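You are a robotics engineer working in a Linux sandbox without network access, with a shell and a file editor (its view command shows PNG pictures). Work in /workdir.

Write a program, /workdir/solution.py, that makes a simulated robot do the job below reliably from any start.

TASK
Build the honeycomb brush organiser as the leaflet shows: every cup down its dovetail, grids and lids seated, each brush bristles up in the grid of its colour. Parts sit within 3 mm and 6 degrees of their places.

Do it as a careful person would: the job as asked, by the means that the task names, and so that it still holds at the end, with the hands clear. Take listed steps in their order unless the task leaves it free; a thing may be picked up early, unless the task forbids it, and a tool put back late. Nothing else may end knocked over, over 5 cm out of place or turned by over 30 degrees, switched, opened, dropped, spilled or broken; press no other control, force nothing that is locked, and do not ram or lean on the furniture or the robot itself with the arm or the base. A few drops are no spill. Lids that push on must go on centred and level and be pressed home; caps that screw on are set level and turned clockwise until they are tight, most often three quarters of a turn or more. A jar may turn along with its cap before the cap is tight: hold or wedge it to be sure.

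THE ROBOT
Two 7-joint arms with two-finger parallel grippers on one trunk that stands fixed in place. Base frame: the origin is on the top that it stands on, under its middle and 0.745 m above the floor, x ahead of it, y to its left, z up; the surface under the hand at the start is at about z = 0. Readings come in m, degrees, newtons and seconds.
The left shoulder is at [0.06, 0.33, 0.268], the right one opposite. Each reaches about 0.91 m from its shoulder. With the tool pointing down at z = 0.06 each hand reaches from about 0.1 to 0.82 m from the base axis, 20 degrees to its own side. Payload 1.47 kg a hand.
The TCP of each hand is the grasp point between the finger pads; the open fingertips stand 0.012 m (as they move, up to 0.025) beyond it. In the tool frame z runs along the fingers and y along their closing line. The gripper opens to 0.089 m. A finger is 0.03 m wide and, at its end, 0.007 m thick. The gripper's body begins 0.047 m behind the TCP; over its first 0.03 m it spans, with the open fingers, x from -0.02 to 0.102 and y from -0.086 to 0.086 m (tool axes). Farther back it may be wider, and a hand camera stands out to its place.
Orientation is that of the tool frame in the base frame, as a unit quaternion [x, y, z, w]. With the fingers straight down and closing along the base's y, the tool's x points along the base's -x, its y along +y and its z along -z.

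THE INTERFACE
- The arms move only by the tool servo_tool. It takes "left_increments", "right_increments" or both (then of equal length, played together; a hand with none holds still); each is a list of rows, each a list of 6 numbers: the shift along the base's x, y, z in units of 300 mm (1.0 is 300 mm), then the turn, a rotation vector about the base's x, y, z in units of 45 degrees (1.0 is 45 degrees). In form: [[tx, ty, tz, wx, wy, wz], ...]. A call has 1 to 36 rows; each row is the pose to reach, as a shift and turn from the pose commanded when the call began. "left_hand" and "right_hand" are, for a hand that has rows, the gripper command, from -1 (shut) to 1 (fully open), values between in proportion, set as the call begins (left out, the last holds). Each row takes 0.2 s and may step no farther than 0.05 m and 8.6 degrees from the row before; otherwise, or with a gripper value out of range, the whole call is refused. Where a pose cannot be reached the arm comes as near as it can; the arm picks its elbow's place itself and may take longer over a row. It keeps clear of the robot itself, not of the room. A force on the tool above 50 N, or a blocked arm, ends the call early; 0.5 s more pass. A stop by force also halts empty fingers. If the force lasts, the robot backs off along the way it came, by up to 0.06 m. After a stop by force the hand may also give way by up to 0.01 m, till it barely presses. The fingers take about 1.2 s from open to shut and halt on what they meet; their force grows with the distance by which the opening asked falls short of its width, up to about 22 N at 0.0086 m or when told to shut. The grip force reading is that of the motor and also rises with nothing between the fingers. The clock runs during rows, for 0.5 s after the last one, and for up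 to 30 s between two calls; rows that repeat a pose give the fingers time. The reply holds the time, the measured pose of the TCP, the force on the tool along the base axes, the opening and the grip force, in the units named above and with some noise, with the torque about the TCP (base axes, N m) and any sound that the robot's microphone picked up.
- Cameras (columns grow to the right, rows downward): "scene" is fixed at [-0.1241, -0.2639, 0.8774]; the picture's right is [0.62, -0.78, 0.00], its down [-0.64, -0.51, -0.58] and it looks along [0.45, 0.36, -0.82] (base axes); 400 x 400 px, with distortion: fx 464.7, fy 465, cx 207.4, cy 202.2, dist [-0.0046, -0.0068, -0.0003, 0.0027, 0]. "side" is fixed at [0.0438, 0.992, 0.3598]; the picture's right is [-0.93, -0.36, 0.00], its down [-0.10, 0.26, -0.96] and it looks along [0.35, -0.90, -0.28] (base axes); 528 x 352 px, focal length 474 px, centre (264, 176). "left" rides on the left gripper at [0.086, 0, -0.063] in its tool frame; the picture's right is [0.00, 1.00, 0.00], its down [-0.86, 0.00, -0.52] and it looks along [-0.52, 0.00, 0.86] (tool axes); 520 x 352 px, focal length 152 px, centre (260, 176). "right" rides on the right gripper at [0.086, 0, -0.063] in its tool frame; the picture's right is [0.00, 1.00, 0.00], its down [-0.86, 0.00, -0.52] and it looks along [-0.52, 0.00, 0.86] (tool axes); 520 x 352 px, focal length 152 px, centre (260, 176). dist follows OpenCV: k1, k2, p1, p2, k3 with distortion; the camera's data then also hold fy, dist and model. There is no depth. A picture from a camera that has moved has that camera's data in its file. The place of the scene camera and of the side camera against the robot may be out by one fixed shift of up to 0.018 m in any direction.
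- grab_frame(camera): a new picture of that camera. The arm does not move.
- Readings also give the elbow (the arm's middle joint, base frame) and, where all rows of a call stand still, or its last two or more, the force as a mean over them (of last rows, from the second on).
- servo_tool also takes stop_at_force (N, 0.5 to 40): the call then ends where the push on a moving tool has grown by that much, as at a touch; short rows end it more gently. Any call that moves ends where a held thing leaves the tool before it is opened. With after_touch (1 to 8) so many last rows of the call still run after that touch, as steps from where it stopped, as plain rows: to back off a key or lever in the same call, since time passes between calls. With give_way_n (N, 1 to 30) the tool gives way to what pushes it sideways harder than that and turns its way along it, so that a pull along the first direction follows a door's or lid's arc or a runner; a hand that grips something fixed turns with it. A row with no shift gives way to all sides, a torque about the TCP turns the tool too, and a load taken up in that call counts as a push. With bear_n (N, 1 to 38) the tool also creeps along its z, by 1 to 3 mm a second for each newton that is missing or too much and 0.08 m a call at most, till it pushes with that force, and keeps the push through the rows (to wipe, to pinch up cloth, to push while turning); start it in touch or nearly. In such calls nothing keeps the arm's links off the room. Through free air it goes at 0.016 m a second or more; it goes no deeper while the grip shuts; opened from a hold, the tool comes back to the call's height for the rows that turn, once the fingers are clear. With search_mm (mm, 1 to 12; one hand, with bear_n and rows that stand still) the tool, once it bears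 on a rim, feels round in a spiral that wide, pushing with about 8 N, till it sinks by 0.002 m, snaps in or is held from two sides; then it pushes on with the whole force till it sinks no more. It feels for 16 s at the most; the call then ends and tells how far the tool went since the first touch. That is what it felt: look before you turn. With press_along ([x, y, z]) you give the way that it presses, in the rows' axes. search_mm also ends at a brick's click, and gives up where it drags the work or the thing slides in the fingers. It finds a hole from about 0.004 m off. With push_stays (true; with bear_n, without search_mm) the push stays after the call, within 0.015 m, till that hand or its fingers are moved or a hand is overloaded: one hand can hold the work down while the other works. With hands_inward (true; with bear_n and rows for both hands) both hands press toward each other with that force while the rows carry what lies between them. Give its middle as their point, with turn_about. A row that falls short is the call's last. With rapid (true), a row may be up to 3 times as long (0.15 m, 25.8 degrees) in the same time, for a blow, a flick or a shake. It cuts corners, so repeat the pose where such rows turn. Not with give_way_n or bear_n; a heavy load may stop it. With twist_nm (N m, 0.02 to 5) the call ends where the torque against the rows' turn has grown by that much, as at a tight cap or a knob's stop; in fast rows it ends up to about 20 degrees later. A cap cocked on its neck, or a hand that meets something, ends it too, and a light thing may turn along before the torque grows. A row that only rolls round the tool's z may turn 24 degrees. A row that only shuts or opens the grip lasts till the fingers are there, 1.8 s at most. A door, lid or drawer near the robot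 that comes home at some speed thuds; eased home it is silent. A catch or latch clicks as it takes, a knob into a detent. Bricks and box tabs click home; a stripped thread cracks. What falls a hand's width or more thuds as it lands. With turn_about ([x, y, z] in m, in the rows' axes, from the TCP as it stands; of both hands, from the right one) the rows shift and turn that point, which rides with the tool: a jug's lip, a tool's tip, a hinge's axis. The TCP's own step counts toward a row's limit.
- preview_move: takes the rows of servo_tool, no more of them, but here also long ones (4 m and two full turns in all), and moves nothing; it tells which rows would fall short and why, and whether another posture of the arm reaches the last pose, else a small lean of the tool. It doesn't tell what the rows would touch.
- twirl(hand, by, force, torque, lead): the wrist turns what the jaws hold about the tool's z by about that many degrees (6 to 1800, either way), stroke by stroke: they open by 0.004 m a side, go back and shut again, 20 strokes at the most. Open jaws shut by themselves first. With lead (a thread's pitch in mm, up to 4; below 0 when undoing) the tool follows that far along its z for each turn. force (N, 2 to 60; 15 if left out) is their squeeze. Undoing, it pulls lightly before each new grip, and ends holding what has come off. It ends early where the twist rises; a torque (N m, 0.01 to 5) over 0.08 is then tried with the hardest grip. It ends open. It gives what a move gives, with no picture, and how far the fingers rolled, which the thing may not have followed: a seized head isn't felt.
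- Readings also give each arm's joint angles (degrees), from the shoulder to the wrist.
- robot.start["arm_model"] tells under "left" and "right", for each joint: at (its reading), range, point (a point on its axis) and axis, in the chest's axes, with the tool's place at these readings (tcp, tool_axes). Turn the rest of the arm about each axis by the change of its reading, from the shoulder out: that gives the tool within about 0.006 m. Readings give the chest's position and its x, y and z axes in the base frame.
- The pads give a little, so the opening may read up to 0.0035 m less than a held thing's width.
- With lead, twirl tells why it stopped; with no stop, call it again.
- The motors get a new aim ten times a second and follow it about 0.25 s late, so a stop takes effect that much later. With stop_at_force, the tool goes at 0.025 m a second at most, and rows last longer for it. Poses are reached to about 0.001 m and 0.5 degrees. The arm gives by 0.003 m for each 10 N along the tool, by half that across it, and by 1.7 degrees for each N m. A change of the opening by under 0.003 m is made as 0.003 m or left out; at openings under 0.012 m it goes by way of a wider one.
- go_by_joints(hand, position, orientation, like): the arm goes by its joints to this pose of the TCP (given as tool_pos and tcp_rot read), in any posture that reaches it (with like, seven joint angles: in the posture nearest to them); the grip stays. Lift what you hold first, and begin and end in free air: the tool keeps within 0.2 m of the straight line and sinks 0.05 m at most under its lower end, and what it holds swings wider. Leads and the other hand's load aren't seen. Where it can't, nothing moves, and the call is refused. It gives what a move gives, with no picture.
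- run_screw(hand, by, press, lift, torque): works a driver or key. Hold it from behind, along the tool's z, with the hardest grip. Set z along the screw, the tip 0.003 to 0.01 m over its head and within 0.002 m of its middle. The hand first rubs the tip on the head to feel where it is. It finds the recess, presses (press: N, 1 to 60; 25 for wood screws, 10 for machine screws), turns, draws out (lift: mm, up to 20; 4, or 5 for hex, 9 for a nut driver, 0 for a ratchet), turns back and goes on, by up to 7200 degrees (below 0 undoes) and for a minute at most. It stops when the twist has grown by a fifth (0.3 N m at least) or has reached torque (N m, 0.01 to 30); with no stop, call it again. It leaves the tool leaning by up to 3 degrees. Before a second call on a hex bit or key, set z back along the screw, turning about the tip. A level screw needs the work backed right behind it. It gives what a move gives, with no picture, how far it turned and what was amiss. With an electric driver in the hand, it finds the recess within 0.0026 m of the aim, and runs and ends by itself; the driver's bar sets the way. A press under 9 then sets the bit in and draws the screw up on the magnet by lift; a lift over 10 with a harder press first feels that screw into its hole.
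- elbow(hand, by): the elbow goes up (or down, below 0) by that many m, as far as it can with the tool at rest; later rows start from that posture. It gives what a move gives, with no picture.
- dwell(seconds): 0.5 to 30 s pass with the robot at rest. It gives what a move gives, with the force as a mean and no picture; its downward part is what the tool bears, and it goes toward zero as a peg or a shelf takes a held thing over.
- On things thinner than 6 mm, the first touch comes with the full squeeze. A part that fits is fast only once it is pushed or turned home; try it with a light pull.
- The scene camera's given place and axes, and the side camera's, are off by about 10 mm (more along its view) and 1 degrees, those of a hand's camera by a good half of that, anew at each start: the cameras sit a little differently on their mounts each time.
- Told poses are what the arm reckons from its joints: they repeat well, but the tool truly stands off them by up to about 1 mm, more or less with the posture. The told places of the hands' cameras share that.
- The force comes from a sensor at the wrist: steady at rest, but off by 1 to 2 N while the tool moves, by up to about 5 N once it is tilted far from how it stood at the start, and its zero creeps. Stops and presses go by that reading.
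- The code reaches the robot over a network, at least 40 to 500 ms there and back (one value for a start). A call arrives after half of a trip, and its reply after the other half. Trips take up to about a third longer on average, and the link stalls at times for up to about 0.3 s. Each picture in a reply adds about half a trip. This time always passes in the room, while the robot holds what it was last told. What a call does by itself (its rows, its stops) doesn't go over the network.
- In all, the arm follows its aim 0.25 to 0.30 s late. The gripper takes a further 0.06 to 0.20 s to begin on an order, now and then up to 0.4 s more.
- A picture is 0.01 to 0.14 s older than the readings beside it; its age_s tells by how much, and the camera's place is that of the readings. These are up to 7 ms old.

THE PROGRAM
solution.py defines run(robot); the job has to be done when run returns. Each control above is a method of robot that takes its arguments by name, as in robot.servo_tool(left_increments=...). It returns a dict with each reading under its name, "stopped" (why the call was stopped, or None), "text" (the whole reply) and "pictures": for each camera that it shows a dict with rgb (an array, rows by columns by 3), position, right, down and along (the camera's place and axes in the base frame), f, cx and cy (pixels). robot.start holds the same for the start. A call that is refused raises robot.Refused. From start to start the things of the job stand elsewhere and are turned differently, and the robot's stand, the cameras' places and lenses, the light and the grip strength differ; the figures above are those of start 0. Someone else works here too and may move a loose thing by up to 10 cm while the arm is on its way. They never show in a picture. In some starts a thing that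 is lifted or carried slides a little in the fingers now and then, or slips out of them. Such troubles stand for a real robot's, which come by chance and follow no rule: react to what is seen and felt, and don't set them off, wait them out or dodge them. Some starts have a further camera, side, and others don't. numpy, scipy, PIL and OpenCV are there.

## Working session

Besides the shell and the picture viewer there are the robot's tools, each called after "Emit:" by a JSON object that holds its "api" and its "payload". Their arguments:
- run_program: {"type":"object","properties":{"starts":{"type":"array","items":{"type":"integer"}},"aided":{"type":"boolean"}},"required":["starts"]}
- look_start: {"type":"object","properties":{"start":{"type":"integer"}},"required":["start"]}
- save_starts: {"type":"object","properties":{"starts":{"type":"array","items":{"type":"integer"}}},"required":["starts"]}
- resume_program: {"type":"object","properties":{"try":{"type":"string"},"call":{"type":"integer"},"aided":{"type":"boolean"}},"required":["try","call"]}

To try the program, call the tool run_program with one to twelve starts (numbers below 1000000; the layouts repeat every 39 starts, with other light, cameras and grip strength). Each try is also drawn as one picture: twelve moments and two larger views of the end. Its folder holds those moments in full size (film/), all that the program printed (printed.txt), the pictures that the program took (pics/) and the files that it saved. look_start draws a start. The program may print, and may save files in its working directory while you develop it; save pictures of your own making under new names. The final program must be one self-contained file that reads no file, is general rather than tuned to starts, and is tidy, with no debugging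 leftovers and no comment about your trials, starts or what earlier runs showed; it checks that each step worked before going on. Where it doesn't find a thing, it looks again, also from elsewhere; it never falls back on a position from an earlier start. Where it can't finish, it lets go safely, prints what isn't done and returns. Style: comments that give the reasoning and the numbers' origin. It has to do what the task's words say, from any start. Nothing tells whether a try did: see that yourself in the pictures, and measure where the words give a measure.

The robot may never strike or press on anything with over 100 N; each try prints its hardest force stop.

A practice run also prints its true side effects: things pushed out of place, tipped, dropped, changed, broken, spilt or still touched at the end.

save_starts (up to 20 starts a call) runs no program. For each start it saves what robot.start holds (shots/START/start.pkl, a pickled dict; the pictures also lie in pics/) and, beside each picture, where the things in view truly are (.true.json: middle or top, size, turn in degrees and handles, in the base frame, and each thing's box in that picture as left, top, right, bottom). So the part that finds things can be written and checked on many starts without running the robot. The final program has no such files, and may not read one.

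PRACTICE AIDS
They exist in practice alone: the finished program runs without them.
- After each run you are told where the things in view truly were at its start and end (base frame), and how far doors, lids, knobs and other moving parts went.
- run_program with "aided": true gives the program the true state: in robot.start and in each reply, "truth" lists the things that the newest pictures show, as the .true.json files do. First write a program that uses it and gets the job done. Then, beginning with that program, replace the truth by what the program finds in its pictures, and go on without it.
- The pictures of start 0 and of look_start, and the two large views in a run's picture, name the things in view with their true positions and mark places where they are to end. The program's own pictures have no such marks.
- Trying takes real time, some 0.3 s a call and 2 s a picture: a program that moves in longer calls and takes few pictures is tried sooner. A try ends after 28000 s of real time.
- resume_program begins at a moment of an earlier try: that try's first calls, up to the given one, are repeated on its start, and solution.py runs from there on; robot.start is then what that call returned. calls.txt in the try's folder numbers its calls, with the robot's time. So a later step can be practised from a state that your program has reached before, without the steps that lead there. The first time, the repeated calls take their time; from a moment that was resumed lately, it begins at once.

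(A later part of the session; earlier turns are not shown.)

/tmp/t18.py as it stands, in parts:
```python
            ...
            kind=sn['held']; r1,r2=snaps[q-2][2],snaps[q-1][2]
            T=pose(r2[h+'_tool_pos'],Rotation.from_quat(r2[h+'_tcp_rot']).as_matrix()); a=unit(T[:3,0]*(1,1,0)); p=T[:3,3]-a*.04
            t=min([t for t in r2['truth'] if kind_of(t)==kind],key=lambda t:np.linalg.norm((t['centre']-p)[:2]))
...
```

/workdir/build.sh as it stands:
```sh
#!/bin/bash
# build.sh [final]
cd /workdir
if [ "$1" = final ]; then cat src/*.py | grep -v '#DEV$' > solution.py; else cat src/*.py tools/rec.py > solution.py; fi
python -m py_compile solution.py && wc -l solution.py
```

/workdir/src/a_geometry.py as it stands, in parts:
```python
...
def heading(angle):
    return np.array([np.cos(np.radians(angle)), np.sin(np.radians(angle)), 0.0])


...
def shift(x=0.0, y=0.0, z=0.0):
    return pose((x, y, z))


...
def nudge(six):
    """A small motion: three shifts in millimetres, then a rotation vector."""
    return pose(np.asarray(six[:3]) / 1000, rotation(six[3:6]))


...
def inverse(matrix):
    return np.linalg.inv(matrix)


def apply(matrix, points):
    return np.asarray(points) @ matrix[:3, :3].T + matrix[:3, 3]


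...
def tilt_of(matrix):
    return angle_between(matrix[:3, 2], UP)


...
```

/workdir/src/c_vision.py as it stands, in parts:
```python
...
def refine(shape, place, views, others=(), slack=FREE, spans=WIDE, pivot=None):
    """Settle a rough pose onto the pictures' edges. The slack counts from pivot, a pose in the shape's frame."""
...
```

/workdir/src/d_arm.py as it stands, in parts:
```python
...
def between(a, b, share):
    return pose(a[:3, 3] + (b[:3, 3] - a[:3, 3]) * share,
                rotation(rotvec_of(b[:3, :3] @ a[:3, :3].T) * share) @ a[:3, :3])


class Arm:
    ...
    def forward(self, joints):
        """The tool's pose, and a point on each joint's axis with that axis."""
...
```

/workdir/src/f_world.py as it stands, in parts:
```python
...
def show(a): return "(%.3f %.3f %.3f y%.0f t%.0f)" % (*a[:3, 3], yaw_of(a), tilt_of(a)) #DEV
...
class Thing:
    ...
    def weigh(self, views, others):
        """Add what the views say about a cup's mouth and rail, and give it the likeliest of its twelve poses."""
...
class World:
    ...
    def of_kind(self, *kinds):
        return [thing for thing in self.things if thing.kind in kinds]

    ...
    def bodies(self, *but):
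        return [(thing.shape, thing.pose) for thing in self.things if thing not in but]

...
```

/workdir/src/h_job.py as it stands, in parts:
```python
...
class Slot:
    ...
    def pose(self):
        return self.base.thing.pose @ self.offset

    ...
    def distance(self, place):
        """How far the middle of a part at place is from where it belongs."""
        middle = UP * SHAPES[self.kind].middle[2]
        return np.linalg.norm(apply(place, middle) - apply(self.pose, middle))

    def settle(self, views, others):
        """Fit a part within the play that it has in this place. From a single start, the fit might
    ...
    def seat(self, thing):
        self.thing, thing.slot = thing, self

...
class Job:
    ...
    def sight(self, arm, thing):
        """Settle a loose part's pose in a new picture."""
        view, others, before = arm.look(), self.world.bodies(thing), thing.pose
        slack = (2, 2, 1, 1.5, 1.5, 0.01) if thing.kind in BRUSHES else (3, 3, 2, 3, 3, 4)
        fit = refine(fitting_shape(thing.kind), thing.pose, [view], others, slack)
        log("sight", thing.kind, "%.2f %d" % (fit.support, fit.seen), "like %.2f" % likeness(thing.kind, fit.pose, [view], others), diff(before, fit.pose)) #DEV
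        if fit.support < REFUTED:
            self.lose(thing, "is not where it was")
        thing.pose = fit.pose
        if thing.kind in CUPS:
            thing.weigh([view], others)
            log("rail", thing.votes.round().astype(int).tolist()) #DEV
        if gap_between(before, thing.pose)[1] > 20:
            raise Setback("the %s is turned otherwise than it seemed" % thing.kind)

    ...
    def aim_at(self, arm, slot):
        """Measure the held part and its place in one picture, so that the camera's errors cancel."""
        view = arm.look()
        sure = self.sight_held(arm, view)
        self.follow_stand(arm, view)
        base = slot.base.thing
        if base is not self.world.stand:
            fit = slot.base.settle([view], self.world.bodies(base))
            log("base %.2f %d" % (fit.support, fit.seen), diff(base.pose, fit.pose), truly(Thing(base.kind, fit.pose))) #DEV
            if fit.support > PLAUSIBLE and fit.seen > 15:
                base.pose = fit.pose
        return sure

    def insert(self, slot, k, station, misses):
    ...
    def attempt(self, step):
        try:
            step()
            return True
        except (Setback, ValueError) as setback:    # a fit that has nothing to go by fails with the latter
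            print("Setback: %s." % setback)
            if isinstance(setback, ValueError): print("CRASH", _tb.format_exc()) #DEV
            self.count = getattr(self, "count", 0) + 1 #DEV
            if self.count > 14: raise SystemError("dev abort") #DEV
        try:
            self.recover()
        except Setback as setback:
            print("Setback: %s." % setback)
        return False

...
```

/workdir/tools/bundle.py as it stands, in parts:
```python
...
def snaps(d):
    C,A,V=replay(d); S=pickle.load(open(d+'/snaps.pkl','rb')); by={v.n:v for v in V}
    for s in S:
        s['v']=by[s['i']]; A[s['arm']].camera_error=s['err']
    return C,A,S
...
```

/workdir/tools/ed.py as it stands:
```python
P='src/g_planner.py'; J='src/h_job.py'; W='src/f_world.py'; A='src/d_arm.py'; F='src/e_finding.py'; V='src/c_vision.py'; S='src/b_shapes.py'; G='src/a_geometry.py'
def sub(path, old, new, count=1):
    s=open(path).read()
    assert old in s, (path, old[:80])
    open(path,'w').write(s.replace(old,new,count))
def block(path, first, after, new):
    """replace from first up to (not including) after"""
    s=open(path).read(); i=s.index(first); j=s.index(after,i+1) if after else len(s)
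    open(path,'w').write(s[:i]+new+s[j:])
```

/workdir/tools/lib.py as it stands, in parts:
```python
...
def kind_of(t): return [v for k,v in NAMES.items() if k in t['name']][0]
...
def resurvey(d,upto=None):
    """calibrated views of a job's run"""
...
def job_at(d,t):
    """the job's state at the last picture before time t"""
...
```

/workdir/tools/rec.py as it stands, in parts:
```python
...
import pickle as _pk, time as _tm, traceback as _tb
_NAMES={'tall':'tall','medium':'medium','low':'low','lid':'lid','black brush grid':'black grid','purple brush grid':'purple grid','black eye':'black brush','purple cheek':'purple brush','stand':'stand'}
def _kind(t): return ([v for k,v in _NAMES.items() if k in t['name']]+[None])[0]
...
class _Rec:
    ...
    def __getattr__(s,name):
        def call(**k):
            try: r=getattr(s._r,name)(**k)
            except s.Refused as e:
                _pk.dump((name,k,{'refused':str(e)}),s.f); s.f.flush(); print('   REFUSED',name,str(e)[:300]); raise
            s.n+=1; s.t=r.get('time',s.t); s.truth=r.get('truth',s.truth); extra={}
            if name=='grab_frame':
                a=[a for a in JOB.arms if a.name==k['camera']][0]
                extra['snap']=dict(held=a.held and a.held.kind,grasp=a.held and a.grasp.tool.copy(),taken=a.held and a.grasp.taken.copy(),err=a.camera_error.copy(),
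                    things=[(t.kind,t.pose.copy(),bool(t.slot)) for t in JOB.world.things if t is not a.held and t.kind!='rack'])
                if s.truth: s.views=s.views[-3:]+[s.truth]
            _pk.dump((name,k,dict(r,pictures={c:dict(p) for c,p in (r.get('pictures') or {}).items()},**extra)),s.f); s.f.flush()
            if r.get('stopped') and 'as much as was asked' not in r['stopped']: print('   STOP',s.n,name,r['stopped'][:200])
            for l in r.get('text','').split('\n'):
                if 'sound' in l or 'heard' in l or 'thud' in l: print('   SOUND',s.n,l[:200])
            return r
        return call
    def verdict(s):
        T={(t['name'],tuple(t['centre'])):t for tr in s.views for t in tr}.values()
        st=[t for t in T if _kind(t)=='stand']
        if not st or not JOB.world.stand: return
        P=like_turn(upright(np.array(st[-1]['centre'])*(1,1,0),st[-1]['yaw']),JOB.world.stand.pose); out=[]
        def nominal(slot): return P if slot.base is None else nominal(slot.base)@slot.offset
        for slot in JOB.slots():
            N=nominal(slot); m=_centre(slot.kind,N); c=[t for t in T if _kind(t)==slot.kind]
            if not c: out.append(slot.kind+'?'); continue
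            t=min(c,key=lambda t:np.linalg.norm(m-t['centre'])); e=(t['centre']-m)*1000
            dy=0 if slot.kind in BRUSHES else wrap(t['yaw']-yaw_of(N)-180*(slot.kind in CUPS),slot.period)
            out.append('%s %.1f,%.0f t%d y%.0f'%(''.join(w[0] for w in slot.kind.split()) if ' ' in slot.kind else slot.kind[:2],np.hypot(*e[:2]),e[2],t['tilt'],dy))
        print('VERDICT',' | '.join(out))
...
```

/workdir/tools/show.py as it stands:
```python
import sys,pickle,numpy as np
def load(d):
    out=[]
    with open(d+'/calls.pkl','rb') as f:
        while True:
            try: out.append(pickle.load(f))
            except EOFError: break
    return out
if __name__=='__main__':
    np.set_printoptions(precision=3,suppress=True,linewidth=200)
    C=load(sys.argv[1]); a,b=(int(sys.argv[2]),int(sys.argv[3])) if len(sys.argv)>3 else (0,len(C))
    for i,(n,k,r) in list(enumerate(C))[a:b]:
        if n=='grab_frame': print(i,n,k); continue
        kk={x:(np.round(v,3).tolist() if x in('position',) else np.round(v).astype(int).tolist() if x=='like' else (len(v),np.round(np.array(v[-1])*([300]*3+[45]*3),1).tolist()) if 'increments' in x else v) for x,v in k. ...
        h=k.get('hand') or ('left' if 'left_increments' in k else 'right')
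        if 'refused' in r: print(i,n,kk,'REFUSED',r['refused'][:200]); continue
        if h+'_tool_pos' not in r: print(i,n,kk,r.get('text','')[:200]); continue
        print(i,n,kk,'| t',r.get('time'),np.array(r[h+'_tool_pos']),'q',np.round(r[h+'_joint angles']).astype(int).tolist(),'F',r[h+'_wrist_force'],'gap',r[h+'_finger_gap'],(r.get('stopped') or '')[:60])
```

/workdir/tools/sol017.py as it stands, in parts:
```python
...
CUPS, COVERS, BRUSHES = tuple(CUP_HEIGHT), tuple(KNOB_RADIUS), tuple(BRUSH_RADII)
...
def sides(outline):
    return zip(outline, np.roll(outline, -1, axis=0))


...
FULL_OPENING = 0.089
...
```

```bash
cd /workdir && ./py - <<'EOF'
s=open('/tmp/t18.py').read()
s=s.replace("T=pose(r2[h+'_tool_pos'],Rotation.from_quat(r2[h+'_tcp_rot']).as_matrix())","r0=C[snaps[q-1][0]-1][2]; T=pose(r0[h+'_tool_pos'],Rotation.from_quat(r0[h+'_tcp_rot']).as_matrix())")
open('/tmp/t18.py','w').write(s)
EOF
./py /tmp/t18.py
```

```text
32
   survey -0.6 z0.5  sight1 -0.0 z0.0  taken 1.2 z-0.6 moved by grip 1.0 t 0 0
   survey 0.4 z-0.6  sight1 0.3 z-0.6  taken 0.1 z-0.6 moved by grip 0.0 t 0 0
   survey 0.6 z0.6  sight1 1.1 z0.4  taken 1.7 z-0.1 moved by grip 0.0 t 0 0
   survey -1.3 z0.5  sight1 -1.6 z0.4  taken -2.0 z0.1 moved by grip 0.9 t 0 1
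   survey 0.3 z0.5  sight1 -0.2 z0.5  taken 0.6 z-0.1 moved by grip 0.0 t 0 0
   survey -0.3 z-0.3  sight1 0.2 z-0.4  taken 0.8 z-0.4 moved by grip -0.9 t 0 0
9
   survey -0.1 z0.3  sight1 -0.0 z0.1  taken -0.5 z-0.0 moved by grip 0.0 t 0 0
   survey 0.1 z-0.1  sight1 -0.3 z-0.2  taken -1.1 z-0.2 moved by grip 0.0 t 0 0
   survey 0.1 z-1.1  sight1 -0.5 z-0.9  taken -0.7 z-0.7 moved by grip 0.0 t 0 0
   survey 0.0 z0.4  sight1 0.3 z0.2  taken 0.1 z0.0 moved by grip 0.0 t 0 0
   survey -0.0 z0.2  sight1 0.1 z-0.1  taken -0.6 z-0.1 moved by grip 0.0 t 0 0
   survey 0.6 z-1.0  sight1 -0.1 z-0.9  taken -1.1 z-0.7 moved by grip 0.0 t 0 0
22
   survey -0.3 z-0.2  sight1 -0.1 z-0.4  taken -0.5 z-0.4 moved by grip 0.0 t 0 0
   survey -0.3 z-0.1  sight1 0.7 z-0.5  taken 2.3 z-0.8 moved by grip 0.0 t 0 0
   survey -0.2 z-0.8  sight1 0.1 z-1.0  taken 0.5 z-1.2 moved by grip 0.0 t 0 0
   survey 0.4 z0.2  sight1 1.2 z-0.2  taken 1.3 z-0.3 moved by grip 0.0 t 0 0
   survey 0.3 z0.9  sight1 0.3 z0.7  taken -0.2 z0.3 moved by grip 0.0 t 0 0
   survey -0.0 z-0.7  sight1 0.8 z-1.0  taken 0.6 z-1.0 moved by grip 0.0 t 0 0
16
   survey 0.3 z-0.1  sight1 -0.1 z-0.0  taken -1.4 z0.1 moved by grip 0.0 t 0 0
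   survey 0.6 z0.2  sight1 -0.2 z0.5  taken -0.4 z0.7 moved by grip 0.0 t 0 0
   survey 1.4 z-1.1  sight1 0.1 z-0.6  taken -0.5 z-0.3 moved by grip 0.0 t 0 0
   survey 0.0 z0.3  sight1 -0.4 z0.3  taken -1.5 z0.3 moved by grip 0.0 t 0 0
   survey 0.9 z-1.1  sight1 -0.8 z-0.6  taken -1.4 z-0.3 moved by grip 0.0 t 0 0
   survey 1.2 z-0.5  sight1 0.7 z-0.3  taken 0.2 z-0.0 moved by grip 0.0 t 0 0
33
   survey 0.3 z-1.0  sight1 0.6 z-1.2  taken 0.5 z-0.9 moved by grip 0.0 t 0 0
   survey -0.4 z0.0  sight1 -0.5 z-0.1  taken -0.3 z-0.3 moved by grip 0.0 t 0 0
   survey -0.7 z-1.9  sight1 -1.6 z-1.7  taken -2.3 z-1.3 moved by grip 0.0 t 0 0
   survey 0.1 z-0.4  sight1 -0.1 z-0.7  taken -0.8 z-0.7 moved by grip 0.0 t 0 0
   survey -0.1 z-0.7  sight1 -0.6 z-0.7  taken -0.8 z-0.8 moved by grip 0.0 t 0 0
   survey 0.1 z-0.8  sight1 -0.1 z-0.8  taken -0.9 z-1.0 moved by grip 0.0 t 0 0
21
   survey 0.6 z-0.4  sight1 1.1 z-0.6  taken 0.9 z-0.8 moved by grip 0.0 t 0 0
   survey -0.3 z-0.4  sight1 0.2 z-0.7  taken -0.1 z-0.9 moved by grip 0.0 t 0 0
   survey -0.3 z-1.3  sight1 -0.3 z-1.4  taken -0.6 z-1.4 moved by grip 0.3 t 0 1
   survey 1.0 z-0.1  sight1 1.4 z-0.6  taken 0.8 z-0.7 moved by grip 0.0 t 0 0
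   survey -0.6 z-0.1  sight1 -0.1 z-0.4  taken -0.3 z-0.7 moved by grip 0.0 t 0 0
   survey -0.2 z-0.9  sight1 -0.5 z-0.9  taken -1.0 z-1.1 moved by grip 0.0 t 0 0
[ 0.097 -0.314  0.033 -0.396 -0.206 -0.47   0.035] [0.537 0.628 0.657 0.552 1.003 0.48  0.263]
```

```bash
cd /workdir && cat > /tmp/t19.py <<'EOF'
import sys; sys.path.insert(0,'/workdir/tools')
from lib import *
R=[]
for s in (32,9,22,16,33,21):
    d='runs/022_start%d'%s; C,A,V,stand=resurvey(d); J=job_at(d,1e9); views=V[-7:]; print(s)
    for sl in J.steps[3][4:]:
        th=sl.thing; tr=[t for v in views for t in C[v.n][2]['truth'] if kind_of(t)==sl.kind]
        if not tr or not th: continue
        oth=J.world.bodies(th); o=[]
        for vs in (views[:3],views):
            f=sl.settle(vs,oth); o.append((tr[-1]['centre']-f.pose[:3,3])[:2]*1000)
        R.append(np.ravel(o)); print('  ',sl.kind,*o,'nominal',(tr[-1]['centre']-(sl.base.pose@sl.offset)[:3,3])[:2]*1000)
    # drift of the true grids over the brush phase
    last={}
    for i,(n,k,r) in enumerate(C):
        for t in r.get('truth') or ():
            if 'grid' in t['name'] and t['centre'][2]>.105 and t['centre'][2]<.111:
                last.setdefault(t['name'][:1],[]); c=tuple((np.array(t['centre'][:2])*1000).round().astype(int).tolist())+(t['yaw'],)
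                if last[t['name'][:1]][-1:]!=[c]: last[t['name'][:1]].append(c)
    for k,v in last.items(): print('     ',k,' '.join('%d,%d,%d'%c for c in v[:14]))
R=np.array(R); print(R.mean(0),R.std(0))
EOF
./py /tmp/t19.py
```

```text
32
   black grid [-0.252  0.504] [-0.41   1.598] nominal [-0.096  0.457]
   purple grid [ 0.744 -0.739] [ 0.474 -0.135] nominal [ 0.466 -0.699]
      b 448,240,-86 448,241,-86 448,238,-87 448,240,-87 447,239,-86 446,239,-86 447,240,-86
      p 451,188,-87 450,188,-87 451,188,-87 451,187,-87 450,186,-87 451,185,-87 451,186,-87 449,185,-88 449,186,-88 450,186,-88
9
   black grid [-0.844  0.266] [-0.671  0.259] nominal [-0.802 -0.342]
   purple grid [-0.625  0.542] [-0.464  0.581] nominal [-0.909  1.44 ]
      b 264,197,11 264,198,11 264,197,11 263,198,10 263,198,11 263,198,10 262,197,10
      p 245,148,130 246,147,131 246,148,131 244,148,132 244,148,131 244,149,131
22
   black grid [-0.353  0.12 ] [-0.509 -0.121] nominal [-0.722  0.811]
   purple grid [-1.26  -0.423] [-1.333 -0.47 ] nominal [ 0.261 -0.289]
      p 410,185,31 411,185,31 410,185,30 410,185,31 410,185,32 410,184,32
      b 410,237,29 410,239,30 410,238,30 408,239,31 409,239,31 409,238,31 408,238,32 409,238,32
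16
   black grid [-0.156  0.073] [-0.215  0.104] nominal [-0.525 -0.233]
   purple grid [ 0.877 -0.141] [ 0.878 -0.364] nominal [ 0.019 -0.296]
      b 293,264,-70 294,264,-70 293,264,-71 293,265,-72 292,265,-71 291,264,-71
      p 309,213,-72 308,213,-72 308,213,-71 309,214,-71 308,215,-71 308,215,-70 309,214,-70
33
   black grid [-0.713 -0.187] [-0.785 -0.181] nominal [-1.011 -0.791]
   purple grid [-1.018  0.699] [-1.103  0.622] nominal [-0.752  0.007]
      p 327,176,-78 328,176,-78 328,176,-79 328,176,-78 328,176,-77
      b 318,228,-79 318,228,-80 319,228,-79 319,228,-80 318,228,-80 317,228,-80 317,228,-79 316,227,-79 317,227,-79
21
   black grid [-0.681 -0.217] [-0.557 -0.079] nominal [-0.539 -1.005]
   purple grid [-0.067  0.196] [-0.13   0.013] nominal [1.814 0.891]
      p 332,182,-89 333,182,-89 333,183,-89 334,183,-88 333,183,-88 334,183,-88 333,183,-88 333,183,-87 334,182,-87
      b 333,234,151 332,234,151 333,234,151 333,234,150 333,234,151 332,234,152 331,233,150
[-0.362  0.058 -0.402  0.152] [0.623 0.403 0.587 0.54 ]
```

```bash
cd /workdir && ./py - <<'EOF'
from ed import *
sub(J,'''        thing.pose = fit.pose
        if thing.kind in CUPS:
            thing.weigh([view], others)
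''','''        # One picture tells a thin rod's distance to 1 mm, half as well as the earlier ones from several sides.
        if thing.kind not in BRUSHES or np.linalg.norm(apply(fit.pose, thing.shape.middle) - thing.middle) > 0.0025:
            thing.pose = fit.pose
        if thing.kind in CUPS:
            thing.weigh([view], others)
''')
sub(J,'''                base.pose = fit.pose
        return sure
''','''                # A grid is seen so much aslant that the picture is worth no more than the knowledge of its seat.
                base.pose = between(slot.base.pose, fit.pose, 0.5 if slot.kind in BRUSHES else 1)
        return sure
''')
EOF
cat > /tmp/t20.py <<'EOF'
import sys; sys.path.insert(0,'/workdir/tools')
from lib import *
for s in (32,9,22,16,33,21):
    d='runs/022_start%d'%s; C,A,V,stand=resurvey(d); J=job_at(d,V[-8].t+.5); views=V[-7:]; print(s)
    for sl in J.steps[4]:
        if not sl.thing:
            c=min(J.world.of_kind(sl.kind),key=lambda t:sl.distance(t.pose)); sl.seat(c); c.pose=sl.pose
    for sl in J.steps[4]:
        th=sl.thing; oth=J.world.bodies(th); tr=[t for v in views for t in C[v.n][2]['truth'] if kind_of(t)==sl.kind and np.linalg.norm(t['centre']-th.middle)<.008]
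        H=shift(z=.086); o=[]
        for starts in ([sl.pose],[sl.pose]+[sl.pose@H@nudge((0,0,0,*(heading(a)[:2]*4.5),0))@inverse(H) for a in range(0,360,60)]):
            f=max((refine(th.shape,p,views,oth,(2,2,3,3,3,.01)) for p in starts),key=lambda f:f.support); o.append('%.2f t%.1f d%.1f'%(f.support,tilt_of(f.pose),1000*sl.distance(f.pose)))
        print('  ',sl.kind[:5],'true',tr and tr[-1]['tilt'],'|',' | '.join(o),'| home %.2f'%sl.settle(views,oth).support)
EOF
./py /tmp/t20.py
```

```text
32
   black true 6 | 0.45 t2.0 d1.5 | 0.49 t2.3 d2.2 | home 0.42
   black true 0 | 0.52 t0.6 d2.8 | 0.52 t2.7 d1.1 | home 0.51
   black true 0 | 0.47 t1.7 d1.2 | 0.51 t4.2 d1.5 | home 0.48
   purpl true 5 | 0.41 t1.2 d2.6 | 0.59 t4.7 d2.8 | home 0.44
   purpl true 0 | 0.45 t0.6 d0.8 | 0.47 t5.1 d2.1 | home 0.44
   purpl true 1 | 0.56 t0.6 d1.9 | 0.57 t0.9 d1.9 | home 0.56
9
   black true 1 | 0.70 t1.6 d1.4 | 0.70 t1.6 d1.4 | home 0.66
   black true 0 | 0.71 t0.9 d1.2 | 0.71 t0.9 d1.2 | home 0.68
   black true 2 | 0.68 t2.7 d1.7 | 0.69 t3.8 d1.7 | home 0.61
   purpl true 0 | 0.67 t0.6 d1.1 | 0.67 t1.2 d1.5 | home 0.65
   purpl true 2 | 0.59 t2.0 d0.8 | 0.60 t2.3 d0.9 | home 0.56
   purpl true 2 | 0.64 t2.2 d1.6 | 0.64 t2.2 d1.6 | home 0.61
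22
   black true 2 | 0.54 t1.3 d2.6 | 0.54 t1.3 d2.6 | home 0.51
   black true 1 | 0.61 t0.5 d2.6 | 0.61 t1.8 d2.9 | home 0.57
   black true 0 | 0.58 t0.6 d2.4 | 0.58 t0.6 d2.4 | home 0.53
   purpl true 0 | 0.66 t0.5 d2.2 | 0.66 t0.5 d2.2 | home 0.61
   purpl true 1 | 0.58 t0.5 d2.3 | 0.58 t0.5 d2.3 | home 0.51
   purpl true 1 | 0.60 t0.7 d1.7 | 0.61 t1.6 d2.1 | home 0.58
16
   black true 1 | 0.63 t1.1 d1.2 | 0.63 t3.5 d2.0 | home 0.63
   black true 0 | 0.72 t0.5 d1.3 | 0.72 t0.5 d1.3 | home 0.69
   black true 2 | 0.65 t2.7 d1.5 | 0.65 t2.7 d1.5 | home 0.61
   purpl true 0 | 0.69 t0.4 d1.0 | 0.70 t0.5 d0.6 | home 0.67
   purpl true 1 | 0.64 t1.0 d0.9 | 0.64 t1.0 d0.9 | home 0.64
   purpl true 1 | 0.63 t1.8 d1.6 | 0.63 t1.8 d1.6 | home 0.60
33
   black true 0 | 0.67 t0.3 d1.4 | 0.67 t2.1 d1.4 | home 0.65
   black true 0 | 0.62 t0.9 d1.6 | 0.64 t0.7 d1.2 | home 0.61
   black true 2 | 0.54 t0.6 d1.3 | 0.63 t2.8 d1.4 | home 0.60
   purpl true 0 | 0.68 t0.6 d1.6 | 0.69 t0.3 d1.3 | home 0.66
   purpl true 0 | 0.67 t0.4 d1.7 | 0.67 t0.4 d1.7 | home 0.60
   purpl true 0 | 0.68 t0.8 d1.3 | 0.68 t0.8 d1.3 | home 0.67
21
   black true 1 | 0.66 t0.7 d2.1 | 0.66 t0.7 d2.1 | home 0.63
   black true 0 | 0.66 t1.1 d1.5 | 0.66 t1.1 d1.5 | home 0.64
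   black true 0 | 0.64 t0.5 d1.8 | 0.64 t0.5 d1.8 | home 0.65
   purpl true 0 | 0.70 t0.3 d1.9 | 0.70 t0.3 d1.9 | home 0.66
   purpl true 1 | 0.63 t0.9 d2.2 | 0.63 t0.9 d2.2 | home 0.59
   purpl true 0 | 0.66 t0.4 d1.3 | 0.66 t0.4 d1.3 | home 0.62
```

```bash
cd /workdir && ./py - <<'EOF'
from ed import *
R='tools/rec.py'
sub(R,'''        def call(**k):
            try: r=getattr(s._r,name)(**k)
''','''        def call(**k):
            if name=='go_by_joints' and _DROPS and JOB.busy.held and JOB.busy.grasp is not s.last.get('g'): s.mishap(k)
            try: r=getattr(s._r,name)(**k)
''')
sub(R,'''    def verdict(s):
''','''    def mishap(s,k):
        """practice only: let the part fall on the way, to exercise the recovery"""
        a=JOB.busy; s.last['g']=a.grasp; c='c' if a.held.kind in CUPS else 'l' if a.held.kind in COVERS else 'b'
        if 'rng' not in s.last:
            s.last['rng']=g=np.random.default_rng(int(abs(s.start['left_tool_pos'][0])*1e4)+_SEED)
            s.last['plan']={q:set(g.choice(6,n,replace=False).tolist()) for q,n in _DROPS.items()}; print('PLAN',s.last['plan'])
        g=s.last['rng']; done=sum(bool(t.slot) for t in JOB.world.of_kind(*{'c':CUPS,'l':COVERS,'b':BRUSHES}[c]))
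        if done not in s.last['plan'].get(c,()): return
        s.last['plan'][c].discard(done); f=g.uniform(.3,1); j=a.joints+(np.array(k['like'])-a.joints)*f; T=a.forward(j)[0]; h=a.name
        try: s.go_by_joints(hand=h,position=T[:3,3].tolist(),like=j.tolist(),orientation=Rotation.from_matrix(T[:3,:3]).as_quat().tolist())
        except s.Refused: pass
        print('INDUCED',a.held.kind,'%.2f'%f,show(T))
        s.servo_tool(**{h+'_increments':[[0]*6],h+'_hand':float(2*(a.gap+.012)/FULL_OPENING-1)}); s.servo_tool(**{h+'_increments':[[0]*6],h+'_hand':-1.})
    def verdict(s):
''')
sub(R,"_NAMES={","_DROPS={}; _SEED=0\n_NAMES={")
sub(J,"if self.count > 14:","if self.count > 14 + 5 * sum(_DROPS.values()):")
EOF
cat tools/dryall.sh; timeout 570 bash tools/dryall.sh 2>&1 | tail -45
```

```text
cd /workdir
(./py tools/dry.py 0 1 2 3 4 5 6 7 8 9 10 11 12 13 14 15 16 17 18 19 > /tmp/d1.txt 2>&1 &  ./py tools/dry.py 20 21 22 23 24 25 26 27 28 29 30 31 32 33 34 35 36 37 38 > /tmp/d2.txt 2>&1; wait); cat /tmp/d1.txt /tmp/d2.txt | awk '{s=$1" "$3" "$5; n=0; for(i=6;i<=NF;i++){ if($i ~ /NO|F|f/ || $i ~ /:[1-9]/) {s=s" "$i; n++}}; if(n) print s}' | cut -c1-200
```

```bash
cd /workdir && wc -l /tmp/d1.txt /tmp/d2.txt; pgrep -fa dry.py; cut -c1-220 /tmp/d1.txt | head -8
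```

```text
   19 /tmp/d1.txt
   19 /tmp/d2.txt
   38 total
0 cpu 23 travel 72s taL:0.0/0.0/0.0 [2] taL:0.8/0.2/0.1 [2] meL:0.0/0.0/0.7 meL:0.2/0.0/0.3 loL:0.3/0.4/1.0 [2] [2] loL:0.3/0.0/0.6^ liL:0.0/0.0/0.9 liL:0.0/0.0/0.6 liL:0.0/0.0/0.4 puL:0.0/0.4/0.3 blL:0.0/0.0/0.3 liL:0.0
1 cpu 26 travel 66s taL:0.0/0.0/0.0 taL:0.5/0.6/0.9 meL:0.0/0.0/0.3 meL:0.2/0.1/0.3 loL:0.3/0.0/0.5 loL:0.3/0.0/0.6^ liL:0.0/0.0/0.5 liL:0.0/0.0/0.4 puL:0.0/0.4/0.3 blL:0.0/0.0/0.3 liL:0.0/0.0/0.3 liL:0.0/0.0/0.3 blL:0.0
2 cpu 28 travel 71s taL:0.0/0.0/0.2 taL:0.0/0.4/0.3 meL:0.3/0.0/1.0^ meL:0.0/0.4/0.3 [3] [2] loL:0.2/0.6/0.8Ff [3] [2] loL:0.3/0.0/0.9^ liL:0.5/0.0/0.5 liL:0.0/0.0/1.0 liL:0.0/0.0/0.7 puL:0.0/0.0/0.3 blL:0.0/0.0/0.3 liL:
3 cpu 22 travel 63s taL:0.0/0.2/0.0 taL:0.0/0.0/0.3 meL:0.0/0.0/0.3 meL:0.3/0.0/0.3 loL:0.3/0.0/0.3 loL:0.3/0.0/0.5^ puL:0.0/0.4/0.3 blL:0.0/0.2/0.3 liL:0.0/0.0/0.3 liL:0.0/0.1/0.3 liL:0.0/0.0/0.3 liL:0.0/0.0/0.3 blL:0.0
4 cpu 38 travel 85s taL:0.2/0.1/0.3 [2] taL:0.5/0.2/1.1Ff [4] [4] meL:0.0/0.6/0.5Ff [3] meL:0.3/1.1/0.6 [2] loL:0.8/0.0/0.6 [4] [2] loL:0.3/0.0/1.6^ liL:0.5/0.0/1.0 liL:0.5/0.0/0.8 liL:0.0/0.0/1.1 blL:0.0/0.0/1.0 liL:0.0
5 cpu 22 travel 50s taL:0.0/0.0/0.0 taL:0.3/0.0/0.3 meL:0.0/0.0/0.4 meL:0.0/0.8/0.3 loL:0.3/0.0/0.5 loL:0.3/0.0/0.5^ liL:0.0/0.0/0.5 puL:0.0/0.4/0.3 blL:0.0/0.2/0.3 liL:0.0/0.0/0.3 liL:0.0/0.0/0.3 liL:0.0/0.0/0.3 puL:0.0
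6 cpu 27 travel 51s taL:0.0/0.0/0.0 taL:0.6/0.6/0.5^ meL:0.0/0.0/0.3 meL:0.0/0.4/0.3 loL:0.3/0.4/0.7 loL:0.3/0.0/0.5^ liL:0.0/0.0/0.6 puL:0.0/0.4/0.3 blL:0.0/0.2/0.3 liL:0.0/0.0/0.3 liL:0.0/0.0/0.3 liL:0.0/0.0/0.3 puL:0.
7 cpu 33 travel 76s taL:0.0/0.0/0.0 taL:0.2/0.0/0.3 meL:0.0/0.0/0.7 meL:0.2/0.2/0.8 [2] [4] loL:0.2/0.6/0.8Ff [3] loL:0.8/0.0/1.4^ liL:0.5/0.0/0.6 liL:0.5/0.0/0.6 liL:0.0/0.0/0.6 liL:0.0/0.0/0.6 puL:0.0/0.4/0.3 blL:0.0/0
```

```bash
cd /workdir && grep -c "NO" /tmp/d1.txt /tmp/d2.txt; cat /tmp/d1.txt /tmp/d2.txt | awk '{s=$1" "$3" "$5; n=0; for(i=6;i<=NF;i++){ if($i ~ /NO|F|f/ || $i ~ /:[1-9]/) {s=s" "$i; n++}}; if(n) print s}' | cut -c1-160; ./py tools/dry.py 19 | cut -c1-60 & ./py tools/dry.py 38 | cut -c1-60; wait; ./build.sh; cp -r src src_bak_023
```

```text
/tmp/d1.txt:0
/tmp/d2.txt:0
2 28 71s loL:0.2/0.6/0.8Ff
4 38 85s taL:0.5/0.2/1.1Ff meL:0.0/0.6/0.5Ff
7 33 76s loL:0.2/0.6/0.8Ff
9 47 78s meL:0.2/0.6/0.5Ff loL:0.2/0.6/1.0Ff loL:0.3/0.6/0.7Ff^
12 38 69s loL:0.2/0.6/1.0Ff
14 30 77s meL:0.0/0.6/0.8Ff
16 37 73s meL:0.0/0.6/0.8Ff loL:0.5/0.6/0.7Ff
20 31 71s loL:0.5/0.6/0.5Ff
21 30 72s loL:0.2/0.6/1.3Ff
23 29 71s loL:0.2/0.6/0.8Ff
24 33 71s loL:0.3/0.6/0.8Ff
26 27 90s loL:0.2/0.6/0.8Ff
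28 32 62s loL:0.5/0.6/0.8Ff
30 32 68s loL:0.2/0.6/1.3Ff
33 28 68s loL:0.2/0.6/0.9Ff
34 26 61s meL:1.0/0.6/0.4
35 34 68s loL:0.5/0.6/0.8Ff
36 40 80s meL:1.0/0.0/0.5 loL:0.3/0.6/0.8Ff loL:0.3/0.6/1.1Ff^
37 31 75s meL:0.2/0.2/0.6Ff
38 cpu 23 travel 70s taL:0.0/0.0/0.0 taL:0.5/0.2/0.9 meL:0.0
19 cpu 28 travel 61s taL:0.0/0.0/0.0 [2] taL:0.3/0.4/0.3 meL
2532 solution.py
```

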